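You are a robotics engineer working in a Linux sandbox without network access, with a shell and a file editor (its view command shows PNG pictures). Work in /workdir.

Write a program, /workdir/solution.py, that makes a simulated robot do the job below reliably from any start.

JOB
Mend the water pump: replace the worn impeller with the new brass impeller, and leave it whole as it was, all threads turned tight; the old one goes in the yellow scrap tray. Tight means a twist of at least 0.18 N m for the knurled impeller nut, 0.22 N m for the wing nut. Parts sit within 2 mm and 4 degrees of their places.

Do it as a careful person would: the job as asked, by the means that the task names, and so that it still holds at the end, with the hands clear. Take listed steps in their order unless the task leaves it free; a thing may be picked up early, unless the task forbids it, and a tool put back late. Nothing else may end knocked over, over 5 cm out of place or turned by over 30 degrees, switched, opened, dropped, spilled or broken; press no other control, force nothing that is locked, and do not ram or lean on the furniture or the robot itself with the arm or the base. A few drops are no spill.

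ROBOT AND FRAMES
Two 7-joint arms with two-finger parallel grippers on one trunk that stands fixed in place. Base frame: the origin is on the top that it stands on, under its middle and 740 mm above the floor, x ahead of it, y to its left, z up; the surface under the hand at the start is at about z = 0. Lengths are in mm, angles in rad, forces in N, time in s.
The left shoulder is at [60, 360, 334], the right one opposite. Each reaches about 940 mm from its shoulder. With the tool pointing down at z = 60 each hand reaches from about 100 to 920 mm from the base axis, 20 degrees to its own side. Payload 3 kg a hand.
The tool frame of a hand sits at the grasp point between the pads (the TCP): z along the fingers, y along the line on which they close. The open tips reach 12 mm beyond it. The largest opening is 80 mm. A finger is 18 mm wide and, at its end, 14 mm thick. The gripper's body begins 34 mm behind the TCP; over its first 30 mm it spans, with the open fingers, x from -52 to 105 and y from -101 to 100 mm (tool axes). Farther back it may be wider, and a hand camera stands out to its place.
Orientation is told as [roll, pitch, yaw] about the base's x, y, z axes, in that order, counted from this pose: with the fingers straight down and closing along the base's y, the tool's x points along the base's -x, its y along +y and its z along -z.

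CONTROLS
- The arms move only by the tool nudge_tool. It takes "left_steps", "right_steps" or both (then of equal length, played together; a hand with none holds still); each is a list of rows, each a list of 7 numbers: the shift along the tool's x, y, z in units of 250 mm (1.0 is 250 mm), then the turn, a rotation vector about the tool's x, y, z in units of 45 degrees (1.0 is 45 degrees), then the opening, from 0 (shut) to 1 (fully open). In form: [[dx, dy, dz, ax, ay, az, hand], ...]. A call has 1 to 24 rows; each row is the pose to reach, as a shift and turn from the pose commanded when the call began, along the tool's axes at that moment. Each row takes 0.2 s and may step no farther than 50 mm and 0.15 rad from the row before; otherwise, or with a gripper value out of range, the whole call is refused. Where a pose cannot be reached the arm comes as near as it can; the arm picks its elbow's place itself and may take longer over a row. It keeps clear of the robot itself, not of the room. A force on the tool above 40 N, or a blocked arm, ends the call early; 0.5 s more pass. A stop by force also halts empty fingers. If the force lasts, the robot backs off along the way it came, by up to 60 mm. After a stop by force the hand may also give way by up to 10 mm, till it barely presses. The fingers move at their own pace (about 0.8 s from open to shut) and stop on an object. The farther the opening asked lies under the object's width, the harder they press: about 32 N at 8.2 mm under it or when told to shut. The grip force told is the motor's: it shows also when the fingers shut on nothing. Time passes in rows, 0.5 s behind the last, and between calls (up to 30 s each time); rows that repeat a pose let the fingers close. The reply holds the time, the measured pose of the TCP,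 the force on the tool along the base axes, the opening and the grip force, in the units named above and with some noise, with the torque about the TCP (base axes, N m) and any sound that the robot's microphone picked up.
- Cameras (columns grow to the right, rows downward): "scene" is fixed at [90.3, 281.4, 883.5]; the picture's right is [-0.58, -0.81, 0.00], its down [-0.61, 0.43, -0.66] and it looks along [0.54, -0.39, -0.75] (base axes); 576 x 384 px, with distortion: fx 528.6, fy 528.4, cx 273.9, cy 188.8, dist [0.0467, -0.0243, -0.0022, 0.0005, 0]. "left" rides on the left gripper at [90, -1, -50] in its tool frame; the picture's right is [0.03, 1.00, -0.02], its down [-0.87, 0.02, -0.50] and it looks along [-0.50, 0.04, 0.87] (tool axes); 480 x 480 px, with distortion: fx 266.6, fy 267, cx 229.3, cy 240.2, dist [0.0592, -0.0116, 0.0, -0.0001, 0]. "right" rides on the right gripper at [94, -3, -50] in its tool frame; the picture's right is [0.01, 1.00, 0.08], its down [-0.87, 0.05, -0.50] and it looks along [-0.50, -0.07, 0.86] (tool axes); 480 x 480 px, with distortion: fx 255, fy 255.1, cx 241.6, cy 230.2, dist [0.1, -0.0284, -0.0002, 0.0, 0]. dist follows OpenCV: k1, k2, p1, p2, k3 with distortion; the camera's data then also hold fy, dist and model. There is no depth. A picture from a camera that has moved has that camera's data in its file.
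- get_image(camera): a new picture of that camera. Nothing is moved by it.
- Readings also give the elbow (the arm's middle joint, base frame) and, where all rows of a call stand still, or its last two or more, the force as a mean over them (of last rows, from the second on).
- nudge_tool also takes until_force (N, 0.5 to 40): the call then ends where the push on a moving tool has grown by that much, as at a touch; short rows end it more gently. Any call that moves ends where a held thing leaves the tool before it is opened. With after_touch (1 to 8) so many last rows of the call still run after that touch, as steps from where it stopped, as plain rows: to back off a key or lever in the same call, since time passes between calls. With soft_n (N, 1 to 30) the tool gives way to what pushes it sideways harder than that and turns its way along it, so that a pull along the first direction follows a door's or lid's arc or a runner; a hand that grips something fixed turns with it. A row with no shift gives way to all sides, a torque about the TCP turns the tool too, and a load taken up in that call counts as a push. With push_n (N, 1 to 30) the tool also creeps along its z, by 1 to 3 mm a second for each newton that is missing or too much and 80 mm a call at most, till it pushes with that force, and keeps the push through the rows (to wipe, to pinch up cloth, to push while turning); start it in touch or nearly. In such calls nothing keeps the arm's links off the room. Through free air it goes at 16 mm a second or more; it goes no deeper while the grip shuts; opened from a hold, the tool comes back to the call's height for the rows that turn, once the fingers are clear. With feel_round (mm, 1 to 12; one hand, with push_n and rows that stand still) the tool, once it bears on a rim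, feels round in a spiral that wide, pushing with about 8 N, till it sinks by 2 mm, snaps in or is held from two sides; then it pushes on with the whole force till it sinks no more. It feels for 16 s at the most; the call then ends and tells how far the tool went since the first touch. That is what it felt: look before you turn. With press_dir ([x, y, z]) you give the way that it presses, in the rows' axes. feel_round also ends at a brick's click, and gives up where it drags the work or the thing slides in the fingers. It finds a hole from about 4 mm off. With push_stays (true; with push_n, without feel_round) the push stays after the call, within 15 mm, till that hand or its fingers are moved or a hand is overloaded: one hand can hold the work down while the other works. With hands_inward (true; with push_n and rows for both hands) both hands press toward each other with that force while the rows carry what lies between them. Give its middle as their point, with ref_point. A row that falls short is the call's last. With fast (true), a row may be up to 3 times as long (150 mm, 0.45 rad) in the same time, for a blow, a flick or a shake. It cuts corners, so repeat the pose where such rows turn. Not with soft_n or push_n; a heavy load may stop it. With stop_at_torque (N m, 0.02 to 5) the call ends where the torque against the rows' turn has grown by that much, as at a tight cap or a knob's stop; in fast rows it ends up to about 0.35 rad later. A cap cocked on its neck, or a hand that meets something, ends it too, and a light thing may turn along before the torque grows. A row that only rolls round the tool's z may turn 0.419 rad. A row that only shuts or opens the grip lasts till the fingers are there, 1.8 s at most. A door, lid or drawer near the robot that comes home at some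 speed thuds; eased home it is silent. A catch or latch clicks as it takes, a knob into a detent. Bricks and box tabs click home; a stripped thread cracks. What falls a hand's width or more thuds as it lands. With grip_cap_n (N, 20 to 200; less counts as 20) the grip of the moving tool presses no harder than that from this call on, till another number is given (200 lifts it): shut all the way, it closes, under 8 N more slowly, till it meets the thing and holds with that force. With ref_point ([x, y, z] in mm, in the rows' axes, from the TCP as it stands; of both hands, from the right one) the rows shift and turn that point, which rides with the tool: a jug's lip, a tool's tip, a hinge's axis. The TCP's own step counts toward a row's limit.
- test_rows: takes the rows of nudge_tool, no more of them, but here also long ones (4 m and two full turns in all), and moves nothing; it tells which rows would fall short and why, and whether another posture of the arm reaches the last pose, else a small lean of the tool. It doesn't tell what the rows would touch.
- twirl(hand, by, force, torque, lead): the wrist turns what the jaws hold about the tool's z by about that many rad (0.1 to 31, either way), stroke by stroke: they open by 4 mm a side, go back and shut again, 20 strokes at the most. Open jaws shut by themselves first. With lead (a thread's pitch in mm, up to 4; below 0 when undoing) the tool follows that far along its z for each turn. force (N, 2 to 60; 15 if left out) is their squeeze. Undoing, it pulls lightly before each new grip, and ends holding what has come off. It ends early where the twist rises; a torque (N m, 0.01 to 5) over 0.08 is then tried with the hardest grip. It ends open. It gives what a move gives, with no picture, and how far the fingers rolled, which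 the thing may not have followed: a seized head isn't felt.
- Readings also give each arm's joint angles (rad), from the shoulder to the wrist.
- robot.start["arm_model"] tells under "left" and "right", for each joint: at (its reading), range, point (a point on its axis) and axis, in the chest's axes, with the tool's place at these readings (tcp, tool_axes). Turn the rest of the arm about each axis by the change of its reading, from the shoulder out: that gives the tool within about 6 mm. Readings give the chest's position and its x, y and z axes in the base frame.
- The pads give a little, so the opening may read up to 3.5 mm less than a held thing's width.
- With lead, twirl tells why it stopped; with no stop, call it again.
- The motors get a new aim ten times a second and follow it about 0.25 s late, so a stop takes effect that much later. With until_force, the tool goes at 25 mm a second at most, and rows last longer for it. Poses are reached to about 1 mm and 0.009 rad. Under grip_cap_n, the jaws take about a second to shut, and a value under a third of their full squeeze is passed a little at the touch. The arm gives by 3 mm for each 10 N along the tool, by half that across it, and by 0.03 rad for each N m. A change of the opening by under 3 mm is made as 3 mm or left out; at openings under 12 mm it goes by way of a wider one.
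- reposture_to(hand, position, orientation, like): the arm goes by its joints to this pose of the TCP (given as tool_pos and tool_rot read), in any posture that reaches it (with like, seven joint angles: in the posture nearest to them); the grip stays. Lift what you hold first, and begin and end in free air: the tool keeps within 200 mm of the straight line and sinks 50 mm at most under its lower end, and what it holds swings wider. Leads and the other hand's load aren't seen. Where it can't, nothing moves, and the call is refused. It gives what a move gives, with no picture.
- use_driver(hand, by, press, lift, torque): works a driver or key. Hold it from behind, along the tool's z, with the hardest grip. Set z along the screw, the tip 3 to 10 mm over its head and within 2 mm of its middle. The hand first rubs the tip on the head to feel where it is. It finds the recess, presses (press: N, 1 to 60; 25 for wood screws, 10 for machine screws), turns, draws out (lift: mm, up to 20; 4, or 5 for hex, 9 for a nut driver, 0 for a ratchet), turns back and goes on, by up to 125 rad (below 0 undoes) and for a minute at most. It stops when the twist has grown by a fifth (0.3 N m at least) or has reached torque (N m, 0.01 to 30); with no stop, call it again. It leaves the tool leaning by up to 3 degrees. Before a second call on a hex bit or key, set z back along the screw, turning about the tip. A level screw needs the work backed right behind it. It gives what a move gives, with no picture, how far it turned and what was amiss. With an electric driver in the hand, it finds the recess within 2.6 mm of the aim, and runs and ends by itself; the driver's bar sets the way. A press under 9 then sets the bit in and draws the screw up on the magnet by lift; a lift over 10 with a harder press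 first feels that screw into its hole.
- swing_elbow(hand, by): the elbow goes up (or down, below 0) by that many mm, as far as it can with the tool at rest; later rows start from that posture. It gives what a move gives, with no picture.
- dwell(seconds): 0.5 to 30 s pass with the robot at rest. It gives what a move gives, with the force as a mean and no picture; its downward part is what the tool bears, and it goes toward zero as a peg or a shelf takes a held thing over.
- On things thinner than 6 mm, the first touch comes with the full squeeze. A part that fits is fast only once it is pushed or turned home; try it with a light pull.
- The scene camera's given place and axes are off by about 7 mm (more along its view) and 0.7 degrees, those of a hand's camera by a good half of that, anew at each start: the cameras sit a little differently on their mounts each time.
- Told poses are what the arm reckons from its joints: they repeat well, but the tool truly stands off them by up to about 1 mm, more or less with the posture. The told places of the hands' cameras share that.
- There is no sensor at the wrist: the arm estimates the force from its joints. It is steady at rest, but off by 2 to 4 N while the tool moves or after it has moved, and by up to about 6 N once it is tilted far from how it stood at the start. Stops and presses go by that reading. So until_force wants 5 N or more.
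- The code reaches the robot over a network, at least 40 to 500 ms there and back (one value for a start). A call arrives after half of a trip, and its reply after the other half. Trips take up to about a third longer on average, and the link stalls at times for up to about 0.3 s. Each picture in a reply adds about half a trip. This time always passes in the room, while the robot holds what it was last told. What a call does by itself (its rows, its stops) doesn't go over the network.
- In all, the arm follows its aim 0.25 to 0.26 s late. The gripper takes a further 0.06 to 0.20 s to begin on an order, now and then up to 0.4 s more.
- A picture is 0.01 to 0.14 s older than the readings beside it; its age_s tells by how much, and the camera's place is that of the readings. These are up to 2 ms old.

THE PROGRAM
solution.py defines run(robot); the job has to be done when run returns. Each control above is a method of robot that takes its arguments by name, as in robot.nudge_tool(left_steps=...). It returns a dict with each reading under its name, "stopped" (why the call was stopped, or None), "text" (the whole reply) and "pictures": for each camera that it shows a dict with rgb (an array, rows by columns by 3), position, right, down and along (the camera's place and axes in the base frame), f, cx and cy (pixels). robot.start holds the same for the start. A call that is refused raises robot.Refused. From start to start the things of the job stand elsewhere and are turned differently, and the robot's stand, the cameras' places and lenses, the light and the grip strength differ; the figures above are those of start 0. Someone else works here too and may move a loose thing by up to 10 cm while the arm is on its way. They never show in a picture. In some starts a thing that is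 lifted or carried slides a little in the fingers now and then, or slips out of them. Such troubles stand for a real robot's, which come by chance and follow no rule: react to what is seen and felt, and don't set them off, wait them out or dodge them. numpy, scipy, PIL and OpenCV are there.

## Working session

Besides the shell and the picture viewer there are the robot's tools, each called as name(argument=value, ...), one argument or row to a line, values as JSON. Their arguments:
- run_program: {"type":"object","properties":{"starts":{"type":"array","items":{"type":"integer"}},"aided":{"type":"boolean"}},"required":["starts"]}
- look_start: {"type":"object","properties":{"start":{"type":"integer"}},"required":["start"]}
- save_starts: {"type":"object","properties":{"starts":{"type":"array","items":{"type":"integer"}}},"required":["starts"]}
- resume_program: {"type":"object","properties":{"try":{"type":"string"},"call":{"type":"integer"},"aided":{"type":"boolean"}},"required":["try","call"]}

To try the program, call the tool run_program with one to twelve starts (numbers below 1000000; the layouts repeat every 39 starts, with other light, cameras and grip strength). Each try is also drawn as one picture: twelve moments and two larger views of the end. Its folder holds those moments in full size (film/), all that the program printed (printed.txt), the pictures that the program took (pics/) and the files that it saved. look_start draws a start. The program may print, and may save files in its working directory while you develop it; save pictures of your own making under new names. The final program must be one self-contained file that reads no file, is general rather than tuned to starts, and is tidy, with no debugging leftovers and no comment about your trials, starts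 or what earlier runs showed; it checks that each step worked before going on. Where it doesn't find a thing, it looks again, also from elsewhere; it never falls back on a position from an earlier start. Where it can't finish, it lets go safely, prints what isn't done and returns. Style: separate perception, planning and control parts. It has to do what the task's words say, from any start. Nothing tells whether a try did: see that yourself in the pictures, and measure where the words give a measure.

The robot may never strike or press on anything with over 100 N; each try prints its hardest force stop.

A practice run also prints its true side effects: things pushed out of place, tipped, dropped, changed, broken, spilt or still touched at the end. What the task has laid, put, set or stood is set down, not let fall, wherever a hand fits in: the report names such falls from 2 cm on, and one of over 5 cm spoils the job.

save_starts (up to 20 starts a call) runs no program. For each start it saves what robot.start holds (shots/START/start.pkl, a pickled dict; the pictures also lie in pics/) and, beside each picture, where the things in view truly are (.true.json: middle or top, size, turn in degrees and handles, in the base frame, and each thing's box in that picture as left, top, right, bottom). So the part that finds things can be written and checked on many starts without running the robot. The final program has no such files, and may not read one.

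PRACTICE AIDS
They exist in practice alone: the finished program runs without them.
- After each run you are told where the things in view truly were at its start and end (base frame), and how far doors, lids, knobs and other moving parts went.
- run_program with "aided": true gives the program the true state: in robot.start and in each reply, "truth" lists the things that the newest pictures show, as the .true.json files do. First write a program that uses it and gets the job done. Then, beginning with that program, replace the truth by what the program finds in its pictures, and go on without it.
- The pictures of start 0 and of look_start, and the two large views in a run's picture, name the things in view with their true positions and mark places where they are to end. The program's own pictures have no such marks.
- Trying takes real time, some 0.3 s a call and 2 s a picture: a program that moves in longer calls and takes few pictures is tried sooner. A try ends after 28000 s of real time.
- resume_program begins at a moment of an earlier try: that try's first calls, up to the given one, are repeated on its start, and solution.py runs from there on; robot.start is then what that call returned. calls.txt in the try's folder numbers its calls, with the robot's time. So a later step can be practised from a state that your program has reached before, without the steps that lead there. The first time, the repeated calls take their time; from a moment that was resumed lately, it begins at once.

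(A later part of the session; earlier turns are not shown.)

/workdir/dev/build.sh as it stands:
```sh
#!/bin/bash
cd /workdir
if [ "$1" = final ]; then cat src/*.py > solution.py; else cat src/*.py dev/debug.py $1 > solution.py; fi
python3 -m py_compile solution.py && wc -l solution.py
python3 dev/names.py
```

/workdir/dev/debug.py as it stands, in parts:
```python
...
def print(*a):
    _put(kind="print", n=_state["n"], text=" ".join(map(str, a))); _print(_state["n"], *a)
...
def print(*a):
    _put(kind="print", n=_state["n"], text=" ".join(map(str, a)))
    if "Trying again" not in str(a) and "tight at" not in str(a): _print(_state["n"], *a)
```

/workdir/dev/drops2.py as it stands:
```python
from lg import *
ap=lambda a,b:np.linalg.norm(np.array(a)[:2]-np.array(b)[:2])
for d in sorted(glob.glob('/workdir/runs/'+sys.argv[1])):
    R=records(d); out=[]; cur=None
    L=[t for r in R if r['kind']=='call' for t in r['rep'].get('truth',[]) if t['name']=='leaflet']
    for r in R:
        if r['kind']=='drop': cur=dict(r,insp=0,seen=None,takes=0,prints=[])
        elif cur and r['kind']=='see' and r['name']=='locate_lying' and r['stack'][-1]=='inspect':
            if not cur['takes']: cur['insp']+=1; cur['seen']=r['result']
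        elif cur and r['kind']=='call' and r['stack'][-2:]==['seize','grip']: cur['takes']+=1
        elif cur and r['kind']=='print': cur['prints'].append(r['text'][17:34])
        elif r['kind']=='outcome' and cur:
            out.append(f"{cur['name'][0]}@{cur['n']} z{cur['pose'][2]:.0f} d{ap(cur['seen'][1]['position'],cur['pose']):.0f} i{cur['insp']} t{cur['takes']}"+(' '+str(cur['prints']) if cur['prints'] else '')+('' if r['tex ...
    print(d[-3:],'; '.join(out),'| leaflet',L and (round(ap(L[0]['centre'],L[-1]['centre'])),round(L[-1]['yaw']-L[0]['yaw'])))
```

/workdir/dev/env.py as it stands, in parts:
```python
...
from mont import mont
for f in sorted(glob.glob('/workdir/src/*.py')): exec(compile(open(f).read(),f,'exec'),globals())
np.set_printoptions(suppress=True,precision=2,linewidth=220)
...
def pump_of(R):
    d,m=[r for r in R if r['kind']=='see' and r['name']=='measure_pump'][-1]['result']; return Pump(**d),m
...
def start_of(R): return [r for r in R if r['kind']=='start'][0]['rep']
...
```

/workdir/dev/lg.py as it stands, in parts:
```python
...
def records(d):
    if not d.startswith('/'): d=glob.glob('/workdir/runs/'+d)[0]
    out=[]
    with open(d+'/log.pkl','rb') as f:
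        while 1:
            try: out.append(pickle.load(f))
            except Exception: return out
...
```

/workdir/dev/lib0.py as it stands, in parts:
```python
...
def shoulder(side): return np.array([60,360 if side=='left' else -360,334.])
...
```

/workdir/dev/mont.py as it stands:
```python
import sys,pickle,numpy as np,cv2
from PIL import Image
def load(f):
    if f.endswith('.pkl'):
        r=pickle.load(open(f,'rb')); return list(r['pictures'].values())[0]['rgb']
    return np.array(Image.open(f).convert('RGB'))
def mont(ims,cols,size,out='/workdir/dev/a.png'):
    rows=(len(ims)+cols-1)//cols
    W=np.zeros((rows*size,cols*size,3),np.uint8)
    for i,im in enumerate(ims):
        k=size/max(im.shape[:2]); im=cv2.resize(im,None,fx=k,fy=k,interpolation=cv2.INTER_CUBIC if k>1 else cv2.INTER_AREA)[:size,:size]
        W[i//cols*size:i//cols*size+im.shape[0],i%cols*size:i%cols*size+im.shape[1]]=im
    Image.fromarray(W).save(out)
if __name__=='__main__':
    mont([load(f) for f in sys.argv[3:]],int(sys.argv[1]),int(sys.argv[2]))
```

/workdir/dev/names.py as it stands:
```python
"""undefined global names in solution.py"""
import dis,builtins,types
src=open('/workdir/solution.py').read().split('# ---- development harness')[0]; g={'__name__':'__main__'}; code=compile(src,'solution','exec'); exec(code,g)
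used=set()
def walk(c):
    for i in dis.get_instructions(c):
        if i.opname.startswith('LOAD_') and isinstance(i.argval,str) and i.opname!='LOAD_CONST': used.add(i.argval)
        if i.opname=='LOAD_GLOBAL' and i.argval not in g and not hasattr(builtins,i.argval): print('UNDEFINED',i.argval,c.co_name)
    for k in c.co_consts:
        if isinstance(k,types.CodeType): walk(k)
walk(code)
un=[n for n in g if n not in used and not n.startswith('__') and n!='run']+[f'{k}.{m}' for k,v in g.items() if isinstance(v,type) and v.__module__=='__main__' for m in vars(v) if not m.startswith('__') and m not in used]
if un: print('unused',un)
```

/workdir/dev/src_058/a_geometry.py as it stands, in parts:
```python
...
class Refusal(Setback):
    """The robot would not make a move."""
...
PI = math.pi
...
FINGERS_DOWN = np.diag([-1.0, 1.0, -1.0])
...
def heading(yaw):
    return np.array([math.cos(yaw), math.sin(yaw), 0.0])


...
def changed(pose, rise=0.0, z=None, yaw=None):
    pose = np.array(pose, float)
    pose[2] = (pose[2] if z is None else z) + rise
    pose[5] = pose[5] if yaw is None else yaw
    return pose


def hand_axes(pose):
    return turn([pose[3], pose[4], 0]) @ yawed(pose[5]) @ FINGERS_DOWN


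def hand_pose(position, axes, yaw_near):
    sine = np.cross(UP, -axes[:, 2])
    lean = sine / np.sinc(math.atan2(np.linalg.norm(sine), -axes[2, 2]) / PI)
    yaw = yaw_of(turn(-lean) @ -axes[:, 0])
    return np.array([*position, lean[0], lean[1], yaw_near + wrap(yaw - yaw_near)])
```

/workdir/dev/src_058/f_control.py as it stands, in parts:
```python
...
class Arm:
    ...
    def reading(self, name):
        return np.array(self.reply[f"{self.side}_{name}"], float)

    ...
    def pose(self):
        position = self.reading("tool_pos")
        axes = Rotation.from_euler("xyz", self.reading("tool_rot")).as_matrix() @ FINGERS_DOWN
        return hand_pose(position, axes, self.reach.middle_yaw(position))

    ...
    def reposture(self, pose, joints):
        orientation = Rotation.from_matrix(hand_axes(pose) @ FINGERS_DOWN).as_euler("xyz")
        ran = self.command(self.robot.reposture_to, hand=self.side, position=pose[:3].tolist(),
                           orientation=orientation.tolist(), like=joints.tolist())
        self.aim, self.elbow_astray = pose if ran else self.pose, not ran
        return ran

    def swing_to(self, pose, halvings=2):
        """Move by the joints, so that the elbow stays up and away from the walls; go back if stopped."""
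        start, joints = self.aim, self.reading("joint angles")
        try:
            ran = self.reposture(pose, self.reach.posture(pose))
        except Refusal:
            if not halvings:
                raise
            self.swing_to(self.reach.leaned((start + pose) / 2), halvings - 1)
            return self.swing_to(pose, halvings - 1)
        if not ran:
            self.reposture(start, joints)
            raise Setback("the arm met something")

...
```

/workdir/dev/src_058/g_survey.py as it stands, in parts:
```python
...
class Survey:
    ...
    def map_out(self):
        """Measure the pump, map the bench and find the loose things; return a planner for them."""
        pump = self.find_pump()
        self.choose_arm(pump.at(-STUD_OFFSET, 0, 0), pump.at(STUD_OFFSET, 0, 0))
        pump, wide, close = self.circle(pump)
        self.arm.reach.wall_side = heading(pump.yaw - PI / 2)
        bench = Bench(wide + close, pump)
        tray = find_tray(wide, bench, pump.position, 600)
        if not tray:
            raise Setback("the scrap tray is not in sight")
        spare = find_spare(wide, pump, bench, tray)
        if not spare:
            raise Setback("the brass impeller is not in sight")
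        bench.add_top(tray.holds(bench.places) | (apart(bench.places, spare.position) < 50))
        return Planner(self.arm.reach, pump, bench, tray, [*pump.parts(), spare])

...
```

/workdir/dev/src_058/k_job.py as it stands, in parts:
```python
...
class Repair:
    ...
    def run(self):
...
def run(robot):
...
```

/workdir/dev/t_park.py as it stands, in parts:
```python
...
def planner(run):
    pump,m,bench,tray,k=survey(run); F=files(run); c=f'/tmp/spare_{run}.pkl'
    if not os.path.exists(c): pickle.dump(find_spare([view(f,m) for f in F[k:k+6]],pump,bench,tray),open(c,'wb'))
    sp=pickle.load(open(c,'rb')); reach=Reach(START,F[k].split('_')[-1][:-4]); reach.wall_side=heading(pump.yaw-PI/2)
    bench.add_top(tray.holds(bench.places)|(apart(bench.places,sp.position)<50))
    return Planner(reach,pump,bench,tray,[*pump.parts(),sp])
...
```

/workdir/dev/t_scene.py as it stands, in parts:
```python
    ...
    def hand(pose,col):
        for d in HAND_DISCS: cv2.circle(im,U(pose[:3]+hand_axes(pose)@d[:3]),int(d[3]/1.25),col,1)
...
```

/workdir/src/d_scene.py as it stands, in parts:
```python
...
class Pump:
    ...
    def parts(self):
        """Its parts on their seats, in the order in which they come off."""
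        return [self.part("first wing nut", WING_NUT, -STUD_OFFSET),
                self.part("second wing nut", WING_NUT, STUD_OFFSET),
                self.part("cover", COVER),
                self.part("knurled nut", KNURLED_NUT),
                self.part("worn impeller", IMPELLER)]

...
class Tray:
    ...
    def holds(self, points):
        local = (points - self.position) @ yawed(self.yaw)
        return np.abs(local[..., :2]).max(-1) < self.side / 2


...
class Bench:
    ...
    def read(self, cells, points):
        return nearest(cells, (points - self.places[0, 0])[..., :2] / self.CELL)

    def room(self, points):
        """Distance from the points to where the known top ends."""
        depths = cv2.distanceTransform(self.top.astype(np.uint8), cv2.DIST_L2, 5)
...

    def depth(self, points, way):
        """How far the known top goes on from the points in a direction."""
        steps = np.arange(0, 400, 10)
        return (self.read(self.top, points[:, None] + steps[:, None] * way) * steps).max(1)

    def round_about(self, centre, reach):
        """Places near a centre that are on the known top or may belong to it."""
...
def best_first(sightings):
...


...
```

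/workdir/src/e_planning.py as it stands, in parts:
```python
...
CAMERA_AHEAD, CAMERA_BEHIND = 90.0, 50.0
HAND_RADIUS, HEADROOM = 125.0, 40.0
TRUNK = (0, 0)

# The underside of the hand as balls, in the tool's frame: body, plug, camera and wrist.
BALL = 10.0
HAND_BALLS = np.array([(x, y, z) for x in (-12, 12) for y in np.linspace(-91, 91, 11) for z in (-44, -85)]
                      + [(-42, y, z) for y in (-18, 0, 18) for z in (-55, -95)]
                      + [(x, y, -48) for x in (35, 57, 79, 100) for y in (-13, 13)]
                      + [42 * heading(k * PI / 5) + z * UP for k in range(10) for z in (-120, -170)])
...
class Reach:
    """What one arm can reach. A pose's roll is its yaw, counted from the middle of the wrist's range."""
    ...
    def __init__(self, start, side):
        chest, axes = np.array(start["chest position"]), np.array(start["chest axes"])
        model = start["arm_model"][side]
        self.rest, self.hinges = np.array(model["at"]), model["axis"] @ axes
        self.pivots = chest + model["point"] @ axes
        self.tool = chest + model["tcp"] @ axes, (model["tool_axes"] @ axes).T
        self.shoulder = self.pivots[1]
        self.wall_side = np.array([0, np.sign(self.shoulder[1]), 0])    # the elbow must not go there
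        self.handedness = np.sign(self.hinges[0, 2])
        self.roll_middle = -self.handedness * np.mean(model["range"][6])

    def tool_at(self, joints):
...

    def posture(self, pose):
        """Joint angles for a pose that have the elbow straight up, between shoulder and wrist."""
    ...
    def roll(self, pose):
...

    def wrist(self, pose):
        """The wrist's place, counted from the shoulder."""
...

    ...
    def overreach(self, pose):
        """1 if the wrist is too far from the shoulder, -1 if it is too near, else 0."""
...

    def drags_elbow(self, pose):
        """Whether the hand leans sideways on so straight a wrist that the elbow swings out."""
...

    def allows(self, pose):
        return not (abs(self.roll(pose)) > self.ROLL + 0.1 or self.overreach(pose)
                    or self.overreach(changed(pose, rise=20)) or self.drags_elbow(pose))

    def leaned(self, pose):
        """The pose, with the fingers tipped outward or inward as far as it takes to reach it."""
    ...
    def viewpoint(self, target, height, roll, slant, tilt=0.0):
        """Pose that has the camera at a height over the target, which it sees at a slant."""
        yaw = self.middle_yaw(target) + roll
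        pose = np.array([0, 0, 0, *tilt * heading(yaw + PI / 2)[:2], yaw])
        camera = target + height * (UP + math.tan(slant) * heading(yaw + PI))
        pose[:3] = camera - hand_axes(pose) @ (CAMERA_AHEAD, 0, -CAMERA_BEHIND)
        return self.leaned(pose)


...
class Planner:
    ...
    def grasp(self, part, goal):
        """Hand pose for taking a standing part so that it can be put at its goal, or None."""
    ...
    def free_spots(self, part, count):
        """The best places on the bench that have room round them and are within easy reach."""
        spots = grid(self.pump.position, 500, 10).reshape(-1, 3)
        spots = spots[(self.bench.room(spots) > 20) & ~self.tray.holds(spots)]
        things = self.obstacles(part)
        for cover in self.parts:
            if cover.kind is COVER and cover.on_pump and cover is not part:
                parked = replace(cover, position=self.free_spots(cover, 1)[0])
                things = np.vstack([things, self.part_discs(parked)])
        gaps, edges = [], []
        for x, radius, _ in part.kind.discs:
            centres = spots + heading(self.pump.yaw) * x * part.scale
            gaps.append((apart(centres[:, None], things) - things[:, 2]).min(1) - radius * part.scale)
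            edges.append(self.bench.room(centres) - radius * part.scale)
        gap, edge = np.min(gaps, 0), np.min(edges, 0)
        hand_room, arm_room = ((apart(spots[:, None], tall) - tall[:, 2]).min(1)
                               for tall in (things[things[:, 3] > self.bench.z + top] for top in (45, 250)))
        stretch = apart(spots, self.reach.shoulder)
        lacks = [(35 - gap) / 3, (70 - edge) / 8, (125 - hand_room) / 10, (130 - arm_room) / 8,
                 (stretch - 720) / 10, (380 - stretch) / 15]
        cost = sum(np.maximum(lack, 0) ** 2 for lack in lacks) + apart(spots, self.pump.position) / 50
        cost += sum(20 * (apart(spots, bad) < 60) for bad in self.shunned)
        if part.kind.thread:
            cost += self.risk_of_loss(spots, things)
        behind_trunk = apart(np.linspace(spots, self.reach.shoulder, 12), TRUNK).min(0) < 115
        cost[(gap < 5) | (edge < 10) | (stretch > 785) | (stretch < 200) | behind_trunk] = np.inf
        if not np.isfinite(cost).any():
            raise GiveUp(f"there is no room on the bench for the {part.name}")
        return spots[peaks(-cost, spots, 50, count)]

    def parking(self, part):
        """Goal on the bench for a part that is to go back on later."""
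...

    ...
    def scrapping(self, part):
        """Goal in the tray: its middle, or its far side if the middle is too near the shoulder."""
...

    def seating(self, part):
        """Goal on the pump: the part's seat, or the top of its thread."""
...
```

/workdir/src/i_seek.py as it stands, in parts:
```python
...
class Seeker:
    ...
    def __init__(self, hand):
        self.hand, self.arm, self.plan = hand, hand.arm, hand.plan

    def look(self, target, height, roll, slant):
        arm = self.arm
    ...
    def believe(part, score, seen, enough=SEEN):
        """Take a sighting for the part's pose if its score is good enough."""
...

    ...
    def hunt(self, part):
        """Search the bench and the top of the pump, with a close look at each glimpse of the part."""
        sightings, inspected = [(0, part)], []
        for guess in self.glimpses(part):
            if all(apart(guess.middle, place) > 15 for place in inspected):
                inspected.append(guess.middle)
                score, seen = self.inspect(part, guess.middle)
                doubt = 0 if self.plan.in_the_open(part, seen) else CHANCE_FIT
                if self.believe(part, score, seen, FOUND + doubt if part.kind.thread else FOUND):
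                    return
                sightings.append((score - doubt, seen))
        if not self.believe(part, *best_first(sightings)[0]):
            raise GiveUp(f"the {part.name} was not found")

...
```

View /workdir/dev/a.png

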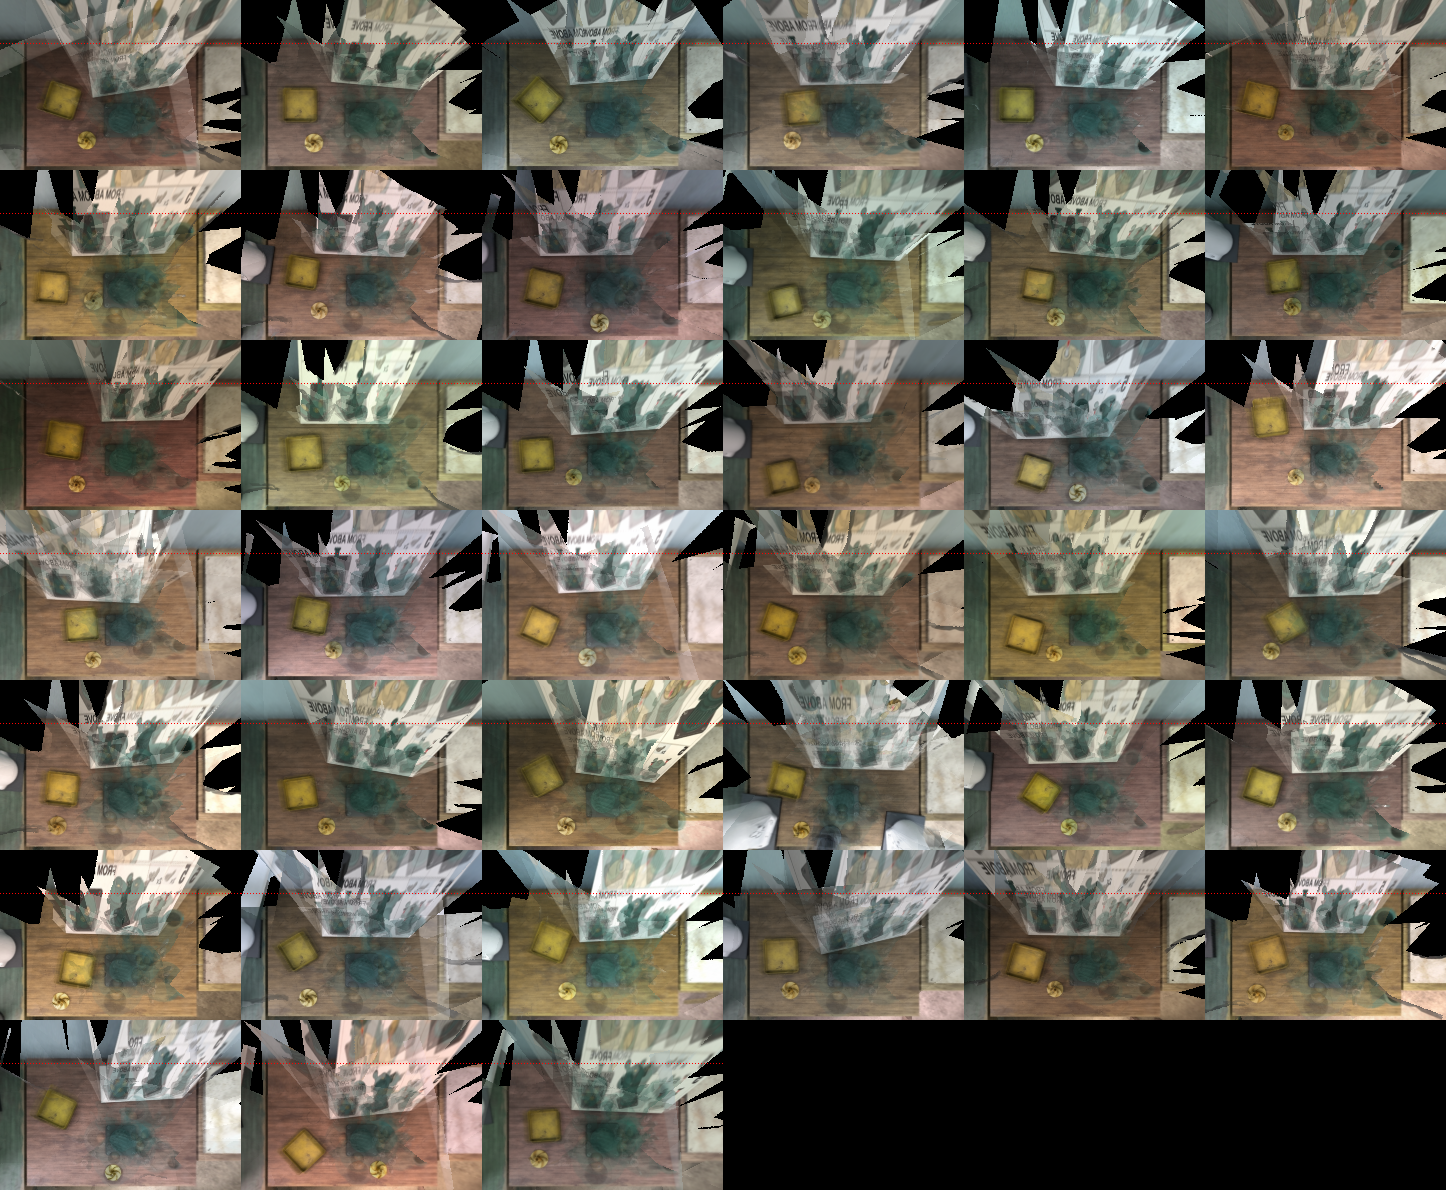

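```bash
cd /workdir/dev; cat > t_wall3.py <<'E'
from env import *
def reach_out(reach,pose,side):
    ax=hand_axes(pose)
    return max(((pose[:3]+HAND_BALLS@ax.T)@side).max()+BALL,0-1e9), (reach.shoulder+reach.wrist(pose))@side, (pose[:3]-207*ax[:,2])@side
for d in sum([sorted(glob.glob('/workdir/runs/'+a)) for a in sys.argv[1:]],[]):
    R=records(d); pump,_=pump_of(R); side=heading(pump.yaw-PI/2); o=pump.position@side
    C=[r for r in R if r['kind']=='call' and r['name']!='get_image' and r['side']]
    reach=Reach(start_of(R),C[-1]['side']); last=-99
    for r in C:
        t=r['rep']['text']
        if 'leant' in t or 'passed its limit' in t or 'blocked' in t:
            if r['n']-last>5 or 'passed' in t:
                print(d[-3:],r['n'],'/'.join(r['stack'][-6:]),r['pose'],'tcp %d'%(r['pose'][:3]@side-o),'hand %d wrist %d flange %d'%tuple(np.array(reach_out(reach,r['pose'],side))-o),'elbow %d'%(np.array(r['rep'][r['side']+'_elbow'])@side-o),[x[:70] for x in t.split('\n') if 'leant' in x or 'passed its' in x][:1])
            last=r['n']
E
python t_wall3.py '060_start266' '060_start279' '060_start278' '060_start272' | cut -c1-270
```

```text
266 210 look_round/reach_to/travel/cross/swing_to/reposture [ 402.8  -388.3   275.2     0.      0.01    0.78] tcp 272 hand 362 wrist 186 flange 274 elbow -90 ['stopped (right hand): the force on the tool passed its limit at 85 N (']
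266 214 look_round/reach_to/travel/cross/swing_to/reposture [ 404.4  -388.3   275.4    -0.      0.01    0.78] tcp 274 hand 364 wrist 188 flange 276 elbow -92 ['stopped (right hand): the force on the tool passed its limit at 159 N ']
266 218 look_round/reach_to/travel/cross/swing_to/reposture [ 403.8  -387.5   275.3     0.      0.01    0.79] tcp 273 hand 363 wrist 187 flange 275 elbow -109 ['stopped (right hand): the force on the tool passed its limit at 54 N (']
266 222 look_round/reach_to/travel/cross/swing_to/reposture [ 404.   -387.8   275.5     0.      0.01    0.79] tcp 273 hand 364 wrist 187 flange 275 elbow -110 ['stopped (right hand): the force on the tool passed its limit at 82 N (']
266 226 look_round/reach_to/travel/cross/swing_to/reposture [ 404.1  -388.3   275.5    -0.      0.01    0.79] tcp 274 hand 364 wrist 187 flange 275 elbow -109 ['stopped (right hand): the force on the tool passed its limit at 75 N (']
266 230 look_round/reach_to/travel/cross/swing_to/reposture [ 403.7  -388.2   275.9     0.      0.01    0.79] tcp 273 hand 363 wrist 187 flange 275 elbow -115 ['stopped (right hand): the force on the tool passed its limit at 90 N (']
266 493 pursue/park/bring_out/reach_to/travel/cross [ 411.3  -366.6   270.9    -0.      0.      0.64] tcp 278 hand 360 wrist 191 flange 278 elbow -63 ['the right wrist leant on something, up to 46 N']
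266 546 pursue/park/bring_out/reach_to/travel/cross [ 411.2  -366.3   271.1    -0.     -0.      0.64] tcp 278 hand 360 wrist 190 flange 278 elbow -63 ['the right wrist leant on something, up to 47 N']
266 789 look_round/reach_to/travel/cross/swing_to/reposture [ 414.6 -480.9  243.5   -0.    -0.    -1.6] tcp 296 hand 398 wrist 209 flange 295 elbow -83 ['stopped (right hand): the force on the tool passed its limit at 60 N (']
266 823 look_round/reach_to/travel/cross/swing_to/reposture [ 404.8  -478.4   243.4    -0.     -0.     -1.61] tcp 286 hand 388 wrist 199 flange 286 elbow -87 ['stopped (right hand): the force on the tool passed its limit at 44 N (']
266 1197 bring_out/reach_to/travel/cross/swing_to/reposture [231.   414.5  275.3    0.04  -0.01   2.15] tcp 0 hand 86 wrist -8 flange 0 elbow 24 ['the right wrist leant on something, up to 7 N']
266 1359 park/bring_out/put_aside/reach_to/travel/cross [ 438.1  -271.7   279.4     0.02   -0.01   -0.37] tcp 292 hand 347 wrist 208 flange 291 elbow -77 ['the right wrist leant on something, up to 54 N']
279 466 pursue/recover/put_aside/reach_to/travel/cross [595.7   68.   273.    -0.82  -0.22  -0.45] tcp -152 hand -117 wrist -273 flange -305 elbow 246 ['the right wrist leant on something, up to 38 N']
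279 1125 pursue/park/bring_out/put_aside/lower [ 395.5  -342.6    18.3     0.05    0.09   -0.52] tcp 232 hand 327 wrist 235 flange 244 elbow 198 ['stopped in row 12 (right hand): the force on the tool passed its limit']
279 1668 pursue/park/bring_out/put_aside/reach_to/travel [ 404.7  -332.6   273.8     0.43    0.74   -0.52] tcp 223 hand 349 wrist 335 flange 316 elbow 213 ['the right wrist leant on something, up to 9 N']
279 1762 pursue/park/bring_out/put_aside/lower [ 405.9  -332.3    18.     -0.02   -0.02   -0.53] tcp 223 hand 312 wrist 217 flange 219 elbow 209 ['stopped in row 13 (right hand): the force on the tool passed its limit']
279 1801 pursue/park/bring_out/lower [ 390.   -336.9    35.      0.35    0.2     2.1 ] tcp 226 hand 342 wrist 279 flange 300 elbow 203 ['stopped in row 22 (right hand): the force on the tool passed its limit']
278 1742 pursue/park/bring_out/seize [674.1  439.3   11.4   -0.8    0.28   1.24] tcp -130 hand -62 wrist -257 flange -222 elbow -334 ['stopped in row 4 (left hand): the force on the tool passed its limit a']
272 1445 pursue/park/bring_out/lower [ 302.   -109.8    40.2    -0.1     0.12    3.83] tcp -108 hand -30 wrist -63 flange -130 elbow 21 ['stopped in row 22 (right hand): the force on the tool passed its limit']
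```

```bash
cd /workdir/dev; python drops2.py '060*' | python -c "
import sys,re
for l in sys.stdin:
    l=re.sub(r\"('[^']*')(, \1)+\",r'\1*',l); print(l[:900])"
```

```text
253 f@539 z109 d44 i1 t3 ['the fingers misse']; s@677 z207 d85 i1 t7 ['the part slipped ']; k@950 z180 d43 i1 t1; f@1015 z208 d112 i1 t3 ['the fingers misse']; s@1166 z120 d61 i1 t2; k@1288 z218 d103 i12 t0 ['the hand cannot g'*] FAIL; f@1486 z218 d123 i1 t3 ['the part slipped ']; s@1617 z219 d97 i1 t4 | leaflet (0, 0)

255 f@573 z169 d29 i1 t3 ['the part slipped ']; s@726 z152 d64 i12 t0 ['the hand cannot g'*] FAIL; k@908 z232 d32 i1 t1; f@1016 z93 d18 i1 t5 ['the part slipped '*, 'the hand cannot g'*, 'the fingers misse', 'the hand cannot g'*] FAIL; k@3195 z228 d340 i15 t0 FAIL | leaflet (0, 0)

266 f@440 z78 d35 i12 t0 ['the hand cannot g', 'the arm met somet', 'the hand cannot g'*, 'the arm met somet', 'the hand cannot g'*] FAIL; s@679 z243 d1 i1 t1; k@753 z142 d848 i28 t0 ['the arm met somet'*] FAIL; s@1251 z204 d2 i1 t1; s@1319 z71 d63 i1 t2 ['the arm met somet', 'the hand cannot g'*] FAIL | leaflet (0, 0)

272 f@591 z230 d1 i1 t1; s@654 z230 d178 i1 t1; k@722 z230 d49 i1 t2; f@838 z213 d131 i30 t0 ['the hand cannot g'*] FAIL; s@1283 z78 d30 i1 t3 ['the part slipped ']; k@1493 z169 d51 i1 t2; s@1657 z230 d143 i1 t2; k@1775 z101 d9 i1 t1 | leaflet (0, 0)

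278 f@543 z201 d441 i25 t0 FAIL; s@957 z160 d73 i1 t9; k@1327 z226 d57 i1 t2; s@1440 z205 d96 i1 t2 ['the part slipped ']; k@1556 z237 d178 i4 t2; s@1712 z80 d18 i1 t4 ['the second wing n', 'the part slipped ']; k@2246 z183 d97 i1 t1 | leaflet (0, 0)

279 f@881 z98 d1 i1 t2 ['the part slipped ']; s@982 z78 d67 i2 t10 ['the hand cannot g', 'the fingers misse'*, 'the part slipped ']; k@1435 z238 d149 i12 t0 ['the hand cannot g'*] FAIL; f@1630 z76 d51 i1 t4; s@1857 z154 d54 i1 t3 ['the fingers misse']; f@2010 z175 d54 i1 t5 ['the part slipped ', 'the hand cannot g', 'the fingers misse'] FAIL; s@3393 z237 d182 i1 t3 | leaflet (4, 0)

281 f@393 z180 d317 i32 t1; s@909 z130 d69 i1 t3 ['the part slipped ', 'the arm met somet'*]; k@1089 z234 d110 i1 t2; f@1199 z215 d51 i1 t2; s@1321 z234 d108 i1 t6; k@1585 z127 d6 i1 t1; f@1647 z117 d1 i1 t1; s@1709 z234 d93 i1 t1; k@1786 z139 d222 i23 t1 | leaflet (0, 0)

289 f@392 z239 d259 i54 t6 ['the hand cannot g'*, 'the fingers misse'*, 'the hand cannot g', 'the fingers misse'*, 'the hand cannot g'*, 'the fingers misse', 'the hand cannot g'] FAIL; s@3290 z103 d19 i1 t9 ['the part slipped '*]; k@3654 z80 d31 i1 t2 ['the part slipped ']; s@3747 z118 d37 i1 t1; k@3828 z239 d100 i131 t1 ['the hand cannot g'*, 'the arm met somet'*, 'the fingers misse'] FAIL; s@6212 z82 d377 i26 t1 ['the fingers misse'] FAIL | leaflet (12, 2)
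```

```bash
cd /workdir/dev; python - <<'E'
s=open('t_wall3.py').read()
s=s.replace("        t=r['rep']['text']\n","        t=r['rep']['text']; p=np.array(r['rep'][r['side']+'_tool_pos']); r['pose']=hand_pose(p,Rotation.from_euler('xyz',r['rep'][r['side']+'_tool_rot']).as_matrix()@FINGERS_DOWN,0)\n")
open('t_wall3.py','w').write(s)
E
python t_wall3.py '060_start266' '060_start279' | cut -c1-230
```

```text
266 210 look_round/reach_to/travel/cross/swing_to/reposture [ 461.1  -276.3   310.5    -0.08   -0.03    1.6 ] tcp 316 hand 416 wrist 225 flange 308 elbow -90 ['stopped (right hand): the force on the tool passed its limit at 85 N (
266 214 look_round/reach_to/travel/cross/swing_to/reposture [ 459.9  -283.2   307.3    -0.08   -0.03    1.56] tcp 315 hand 416 wrist 224 flange 308 elbow -92 ['stopped (right hand): the force on the tool passed its limit at 159 N 
266 218 look_round/reach_to/travel/cross/swing_to/reposture [ 453.2  -328.6   303.2    -0.06   -0.01    1.27] tcp 315 hand 415 wrist 224 flange 310 elbow -109 ['stopped (right hand): the force on the tool passed its limit at 54 N 
266 222 look_round/reach_to/travel/cross/swing_to/reposture [ 454.8  -321.3   305.1    -0.06   -0.03    1.31] tcp 315 hand 415 wrist 222 flange 308 elbow -110 ['stopped (right hand): the force on the tool passed its limit at 82 N 
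266 226 look_round/reach_to/travel/cross/swing_to/reposture [ 453.3  -325.1   302.     -0.06   -0.01    1.29] tcp 314 hand 415 wrist 225 flange 311 elbow -109 ['stopped (right hand): the force on the tool passed its limit at 75 N 
266 230 look_round/reach_to/travel/cross/swing_to/reposture [ 451.8  -345.    303.1    -0.06   -0.01    1.15] tcp 315 hand 415 wrist 226 flange 313 elbow -115 ['stopped (right hand): the force on the tool passed its limit at 90 N 
266 493 pursue/park/bring_out/reach_to/travel/cross [ 399.5  -351.5   272.2    -0.39    0.47    0.68] tcp 264 hand 380 wrist 267 flange 345 elbow -63 ['the right wrist leant on something, up to 46 N']
266 546 pursue/park/bring_out/reach_to/travel/cross [ 398.7  -349.6   272.5    -0.4     0.48    0.68] tcp 263 hand 380 wrist 266 flange 345 elbow -63 ['the right wrist leant on something, up to 47 N']
266 789 look_round/reach_to/travel/cross/swing_to/reposture [ 457.   -452.4   244.6    -0.      0.      0.62] tcp 334 hand 415 wrist 247 flange 335 elbow -83 ['stopped (right hand): the force on the tool passed its limit at 60 N (
266 823 look_round/reach_to/travel/cross/swing_to/reposture [ 454.2  -451.9   245.3     0.     -0.      0.68] tcp 331 hand 415 wrist 243 flange 330 elbow -87 ['stopped (right hand): the force on the tool passed its limit at 44 N (
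266 1197 bring_out/reach_to/travel/cross/swing_to/reposture [480.8   -5.2  304.9    0.04   0.29   0.34] tcp 300 hand 400 wrist 305 flange 361 elbow 24 ['the right wrist leant on something, up to 7 N']
266 1359 park/bring_out/put_aside/reach_to/travel/cross [ 434.9  -346.7   279.4     0.3     0.28   -0.57] tcp 299 hand 400 wrist 279 flange 362 elbow -77 ['the right wrist leant on something, up to 54 N']
279 466 pursue/recover/put_aside/reach_to/travel/cross [ 399.6  -317.8   273.7     0.69    0.4    -1.02] tcp 208 hand 361 wrist 354 flange 344 elbow 246 ['the right wrist leant on something, up to 38 N']
279 1125 pursue/park/bring_out/put_aside/lower [ 396.2  -342.1     4.3     0.05    0.09   -0.52] tcp 231 hand 327 wrist 234 flange 243 elbow 198 ['stopped in row 12 (right hand): the force on the tool passed its limit']
279 1668 pursue/park/bring_out/put_aside/reach_to/travel [ 405.3  -332.2    85.5     0.42    0.74   -0.52] tcp 223 hand 349 wrist 318 flange 316 elbow 213 ['the right wrist leant on something, up to 9 N']
279 1762 pursue/park/bring_out/put_aside/lower [ 405.1  -332.2     3.8    -0.02   -0.02   -0.53] tcp 223 hand 312 wrist 217 flange 219 elbow 209 ['stopped in row 13 (right hand): the force on the tool passed its limit']
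279 1801 pursue/park/bring_out/lower [ 389.9  -337.7     6.2     0.35    0.2     2.1 ] tcp 226 hand 343 wrist 278 flange 301 elbow 203 ['stopped in row 22 (right hand): the force on the tool passed its limit']
```

```bash
cd /workdir/dev; cp -r ../src src_060; cat ed.py; python - <<'E'
import re
def sub(f,a,b):
    p='/workdir/src/'+f; s=open(p).read(); assert s.count(a)==1,(f,a,s.count(a)); open(p,'w').write(s.replace(a,b))
import shutil
shutil.copy('src_058/e_planning.py','../src/e_planning.py')
sub('d_scene.py','''
    def depth(self, points, way):
        """How far the known top goes on from the points in a direction."""
        steps = np.arange(0, 400, 10)
        return (self.read(self.top, points[:, None] + steps[:, None] * way) * steps).max(1)
''','')
P='e_planning.py'
sub(P,'''TRUNK = (0, 0)
''','''TRUNK = (0, 0)
BACK_ROOM, WALL_MARGIN = 410.0, 15.0    # the pump is bolted down with its outlet toward a wall
''')
sub(P,'''        self.wall_side = np.array([0, np.sign(self.shoulder[1]), 0])    # the elbow must not go there
''','''        self.wall_side = np.array([0, np.sign(self.shoulder[1]), 0])    # the elbow must not go there
        self.wall = np.inf                                              # how far that way the wall is
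''')
sub(P,'''    def allows(self, pose):
        return not (abs(self.roll(pose)) > self.ROLL + 0.1 or self.overreach(pose)
                    or self.overreach(changed(pose, rise=20)) or self.drags_elbow(pose))
''','''    def mind_wall_behind(self, pump):
        self.wall_side = heading(pump.yaw - PI / 2)
        self.wall = pump.position @ self.wall_side + BACK_ROOM

    def wall_gap(self, pose):
        """Room between the wall and the wrist, or the circle that the hand sweeps as it rolls."""
        back = -hand_axes(pose)[:, 2]
        centres = np.array([pose[:3] + 50 * back, pose[:3] + 245 * back, self.shoulder + self.wrist(pose)])
        return self.wall - (centres @ self.wall_side + (112, 65, 65)).max()

    def swings_into_wall(self, joints, aim):
        tools = map(self.tool_at, np.linspace(joints, aim, 13)[1:])
        return any(self.wall_gap(hand_pose(*tool, 0)) < 0 for tool in tools)

    def allows(self, pose):
        return not (abs(self.roll(pose)) > self.ROLL + 0.1 or self.overreach(pose)
                    or self.overreach(changed(pose, rise=20)) or self.drags_elbow(pose)
                    or self.wall_gap(pose) < WALL_MARGIN)
''')
sub(P,'''        pose[:3] = camera - hand_axes(pose) @ (CAMERA_AHEAD, 0, -CAMERA_BEHIND)
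''','''        pose[:3] = camera - hand_axes(pose) @ (CAMERA_AHEAD, 0, -CAMERA_BEHIND)
        pose[:3] -= max(0, WALL_MARGIN - self.wall_gap(self.leaned(pose))) * self.wall_side
''')
sub(P,'''        spots = spots[(self.bench.room(spots) > 20) & ~self.tray.holds(spots)]
''','''        spots = spots[(self.bench.room(spots) > 20) & ~self.tray.holds(spots)
                      & (spots @ self.reach.wall_side < self.reach.wall - HAND_RADIUS - 2 * WALL_MARGIN)]
''')
sub('g_survey.py','self.arm.reach.wall_side = heading(pump.yaw - PI / 2)','self.arm.reach.mind_wall_behind(pump)')
sub('f_control.py','''        start, joints = self.aim, self.reading("joint angles")
        try:
            ran = self.reposture(pose, self.reach.posture(pose))
''','''        start, joints, posture = self.aim, self.reading("joint angles"), self.reach.posture(pose)
        try:
            if self.reach.swings_into_wall(joints, posture):
                raise Refusal("the wall is in the way")
            ran = self.reposture(pose, posture)
''')
sub('i_seek.py','''        self.hand, self.arm, self.plan = hand, hand.arm, hand.plan
''','''        self.hand, self.arm, self.plan = hand, hand.arm, hand.plan
        self.patience = 3   # for searches that end without a sure sighting
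''')
sub('i_seek.py','''        if not self.believe(part, *best_first(sightings)[0]):
''','''        self.patience -= 1
        if not self.patience or not self.believe(part, *best_first(sightings)[0]):
''')
E
sed -i 's/reach.wall_side=heading(pump.yaw-PI\/2)/reach.mind_wall_behind(pump)/' t_park.py
cat > t_wall4.py <<'E'
from env import *
for d in sum([sorted(glob.glob('/workdir/runs/'+a)) for a in sys.argv[1:]],[]):
    try: R=records(d); pump,_=pump_of(R)
    except Exception: continue
    C=[r for r in R if r['kind']=='call' and r['name']!='get_image' and r['side'] and 'fold_away' not in r['stack']]
    s=C[-1]['side']; reach=Reach(start_of(R),s); reach.mind_wall_behind(pump); G=[]; A=[]; hit=[]
    for q,r in zip(C,C[1:]):
        t=r['rep']['text']; pose=hand_pose(np.array(r['rep'][s+'_tool_pos']),Rotation.from_euler('xyz',r['rep'][s+'_tool_rot']).as_matrix()@FINGERS_DOWN,0)
        g=reach.wall_gap(pose); G.append((round(g),r['n'],'/'.join(r['stack'][-6:-2])))
        if 'leant' in t or 'passed its limit' in t: hit.append(round(g))
        if r['name']=='reposture_to':
            J=np.linspace(q['rep'][s+'_joint angles'],r['kw']['like'],13)[1:]
            A.append((round(min(reach.wall_gap(hand_pose(*reach.tool_at(j),0)) for j in J)),r['n'],bool(r['rep']['stopped'])))
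    print(d[-12:],s,'pose',min(G),'arc',min(A),'arcs<0:',sum(a[0]<0 for a in A),'stopped arcs',[a[0] for a in A if a[2]][:10],'hits',sorted(set(hit)),flush=True)
E
ls ../runs | cut -d_ -f1 | uniq -c | tail -22 | tr '\n' ' '; python t_wall4.py '060_start266' '060_start279' '047*' | cut -c1-260
```

```text
def sub(f,a,b,c=1):
    f='/workdir/src/'+f+'.py'; s=open(f).read(); assert a in s,(f,a); open(f,'w').write(s.replace(a,b,c))
def between(f,a,b,new):
    f='/workdir/src/'+f+'.py'; s=open(f).read(); i=s.index(a); j=s.index(b,i+1) if b else len(s); open(f,'w').write(s[:i]+new+s[j:])
     12 039      12 040       1 041      10 042       8 043      12 044      12 045      12 046      12 047      12 048       2 049      12 050      12 051       3 052      12 053      12 054      12 055       6 056      12 057      12 058       8 059       8 060 060_start266 right pose (-37, 789, 'look_round/reach_to/travel/cross') arc (-111, 1197, True) arcs<0: 103 stopped arcs [-19, -20, -37, -37, -37, -61, -71, -72, -111, -17] hits [-37, -34, -29, -28, -27, -17, -16, -15]
060_start279 right pose (-24, 466, 'pursue/recover/put_aside/reach_to') arc (-24, 469, False) arcs<0: 1 stopped arcs [469] hits [-24, 12, 30, 63, 76]
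/047_start13 right pose (241, 9, 'map_out/circle/look/travel') arc (241, 9, False) arcs<0: 0 stopped arcs [] hits []
s/047_start2 right pose (66, 701, 'park/find/hunt/inspect') arc (67, 700, False) arcs<0: 0 stopped arcs [88] hits [110, 113, 116]
/047_start20 right pose (68, 148, 'park/find/hunt/inspect') arc (68, 145, False) arcs<0: 0 stopped arcs [] hits []
/047_start23 left pose (143, 413, 'park/find/hunt/inspect') arc (144, 410, False) arcs<0: 0 stopped arcs [] hits []
/047_start27 left pose (79, 158, 'hunt/inspect/reach_to/travel') arc (79, 158, False) arcs<0: 0 stopped arcs [] hits [118, 119, 120, 121, 122, 123, 125, 126, 127, 128, 131, 133, 134, 136, 138, 139, 140, 141, 142, 143, 293, 458]
s/047_start3 right pose (156, 483, 'pursue/park/set_down/dropping') arc (162, 492, False) arcs<0: 0 stopped arcs [] hits []
/047_start30 left pose (88, 398, 'hunt/inspect/reach_to/travel') arc (88, 398, False) arcs<0: 0 stopped arcs [] hits [259]
/047_start33 right pose (176, 744, 'look/travel') arc (177, 744, False) arcs<0: 0 stopped arcs [] hits []
/047_start34 right pose (114, 170, 'pursue/park/set_down') arc (125, 175, False) arcs<0: 0 stopped arcs [] hits []
/047_start38 right pose (176, 585, 'look/travel') arc (176, 585, False) arcs<0: 0 stopped arcs [] hits []
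s/047_start6 right pose (74, 150, 'park/find/hunt/inspect') arc (75, 147, False) arcs<0: 0 stopped arcs [] hits []
s/047_start8 left pose (87, 382, 'set_down/dropping/carry/reach_to') arc (97, 396, False) arcs<0: 0 stopped arcs [] hits []
```

```bash
cd /workdir/dev; python t_wall4.py '044*' '045*' '046*' '053*' '059*' | awk '{print $1,$2,$4,$6,$8,$11,$12,$13,$14,$15,$16,$17,$18,$19,$20}' | sort -t'(' -k2 -n | head -14 | cut -c1-200; cat > t_park2.py <<'E'
from t_park import *
def one(run):
    plan=planner(run); out=[]
    for part in plan.parts[:4]:
        g=plan.parking(part); ok=plan.grasp(part,g) is not None; part.position=g.position
        out.append((round(plan.reach.wall-g.position@plan.reach.wall_side),ok and plan.grasp(part,plan.seating(part)) is not None))
    w,s=plan.parts[4:]
    return min(o[0] for o in out),run,int(run[-3:])%39,all(o[1] for o in out),plan.grasp(w,plan.scrapping(w)) is not None,plan.grasp(s,plan.seating(s)) is not None,round(plan.reach.wall-plan.tray.position@plan.reach.wall_side)
runs=[d.split('/')[-1] for p in('048','050','051','052','054','055','057','058') for d in sorted(glob.glob(f'/workdir/runs/{p}_*'))]
with Pool(2) as p: A=sorted(p.map(one,runs,1))
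print(*A[:8],sep='\n'); print('bad',[a for a in A if not all(a[3:6])])
E
time python t_park2.py
```

```text
053_start227 right (7, 'look_round/reach_to/travel/cross') (7, arcs<0: 0 stopped arcs [] hits []   
/053_start71 right (9, 'look_round/reach_to/travel/cross') (9, arcs<0: 0 stopped arcs [] hits [24]   
059_start285 right (18, 'look_round/reach_to/travel/cross') (18, arcs<0: 0 stopped arcs [] hits []   
053_start149 right (22, 'pursue/park/see_spot/look_round') (22, arcs<0: 0 stopped arcs [] hits []   
045_start126 right (35, 'hunt/inspect/reach_to/travel') (35, arcs<0: 0 stopped arcs [238] hits []   
059_start279 right (38, 'look_round/reach_to/travel/cross') (39, arcs<0: 0 stopped arcs [] hits []   
044_start149 right (41, 'find/see_on_bench/reach_to/travel') (38, arcs<0: 0 stopped arcs [] hits []   
045_start125 left (43, 'hunt/inspect/reach_to/travel') (43, arcs<0: 0 stopped arcs [] hits []   
059_start278 left (52, 'look_round/reach_to/travel/cross') (52, arcs<0: 0 stopped arcs [] hits []   
059_start281 left (68, 'find/hunt/glimpses/look_over') (75, arcs<0: 0 stopped arcs [] hits []   
046_start134 left (69, 'park/set_down/carry/reach_to') (69, arcs<0: 0 stopped arcs [] hits []   
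045_start122 left (72, 'park/set_down/carry/reach_to') (72, arcs<0: 0 stopped arcs [] hits []   
/053_start32 right (88, 'circle/look/travel/cross') (88, arcs<0: 0 stopped arcs [] hits [286, 287]  
053_start202 left (88, 'find/hunt/inspect/look_round') (88, arcs<0: 0 stopped arcs [] hits []   
(156, '051_start227', 32, False, True, True, 317)
(156, '054_start266', 32, True, True, True, 317)
(164, '055_start243', 9, True, True, True, 336)
(171, '058_start278', 5, True, True, True, 315)
(172, '048_start201', 6, True, True, True, 338)
(172, '058_start279', 6, True, True, True, 335)
(190, '057_start251', 17, True, True, True, 315)
(195, '055_start239', 5, True, True, True, 315)
bad [(156, '051_start227', 32, False, True, True, 317), (418, '048_start210', 15, False, True, True, 389), (546, '057_start255', 21, False, True, True, 469)]
real	8m53.093s
user	16m46.782s
sys	0m33.742s
```

```bash
cd /workdir/dev; cat > t_park3.py <<'E'
from t_park import *
def one(a):
    run,wall=a; plan=planner(run); out=[]
    if not wall: plan.reach.wall=np.inf
    for part in plan.parts[:4]:
        t=time.time(); g=plan.parking(part); ok=plan.grasp(part,g) is not None; part.position=g.position
        out.append((g.position[:2].round(),ok,plan.grasp(part,plan.seating(part)) is not None,round(time.time()-t,1)))
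    return a,out
import time
with Pool(2) as p: print(*p.map(one,[(r,w) for r in ('051_start227','054_start266','048_start210','057_start255') for w in (0,1)],1),sep='\n')
E
python t_park3.py; python t_wall3.py 053_start71 053_start32 | cut -c1-260
```

```text
(('051_start227', 0), [(array([ 394., -389.]), True, True, 1.4), (array([244., -99.]), True, False, 5.8), (array([264., 221.]), True, True, 3.3), (array([ 374., -269.]), True, True, 6.0)])
(('051_start227', 1), [(array([ 384., -389.]), True, True, 1.3), (array([244., -99.]), True, False, 5.8), (array([264., 221.]), True, True, 3.3), (array([ 374., -269.]), True, True, 5.9)])
(('054_start266', 0), [(array([ 394., -358.]), True, True, 1.4), (array([ 384., -288.]), True, True, 1.8), (array([264., 222.]), True, True, 3.5), (array([244., -98.]), True, True, 12.0)])
(('054_start266', 1), [(array([ 394., -308.]), True, True, 1.4), (array([ 384., -378.]), True, True, 1.3), (array([264., 222.]), True, True, 3.5), (array([244., -98.]), True, True, 12.0)])
(('048_start210', 0), [(array([567.,  53.]), True, True, 1.3), (array([667.,  43.]), True, False, 2.8), (array([307.,  23.]), True, True, 1.0), (array([ 267., -107.]), True, True, 2.1)])
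(('048_start210', 1), [(array([567.,  53.]), True, True, 1.2), (array([667.,  43.]), True, False, 2.8), (array([307.,  23.]), True, True, 1.0), (array([ 267., -107.]), True, True, 2.0)])
(('057_start255', 0), [(array([547., -69.]), True, True, 2.3), (array([747., -69.]), True, False, 4.7), (array([297., -29.]), True, True, 1.6), (array([447., -19.]), True, True, 3.2)])
(('057_start255', 1), [(array([547., -69.]), True, True, 2.3), (array([747., -69.]), True, False, 4.5), (array([297., -29.]), True, True, 1.5), (array([447., -19.]), True, True, 3.1)])
t71 442 pursue/park/set_down/carry/reach_to/travel [ 427.2  -247.2    29.8     0.12   -0.12    0.79] tcp 279 hand 364 wrist 176 flange 258 elbow 71 ['the right forearm leant on something, up to 24 N']
t32 695 pursue/screw_on/fit/bring_out/reach_to/travel [ 171.4  -100.9    38.     -0.1     0.1    -2.34] tcp 6 hand 103 wrist -3 flange 24 elbow -43 ['stopped in row 11 (right hand): the force on the tool passed its limit']
t32 727 pursue/screw_on/fit/bring_out/reach_to/travel [ 171.8  -101.7    41.8    -0.11    0.1    -2.34] tcp 7 hand 104 wrist -1 flange 25 elbow -43 ['stopped in row 11 (right hand): the force on the tool passed its limit']
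```

```bash
cd /workdir; dev/build.sh final; awk 'length>110' solution.py; cp solution.py dev/final_061.py; rm -rf dev/src_061; cp -r src dev/src_061; python -m pyflakes solution.py 2>/dev/null | head
```

```text
2096 solution.py
```

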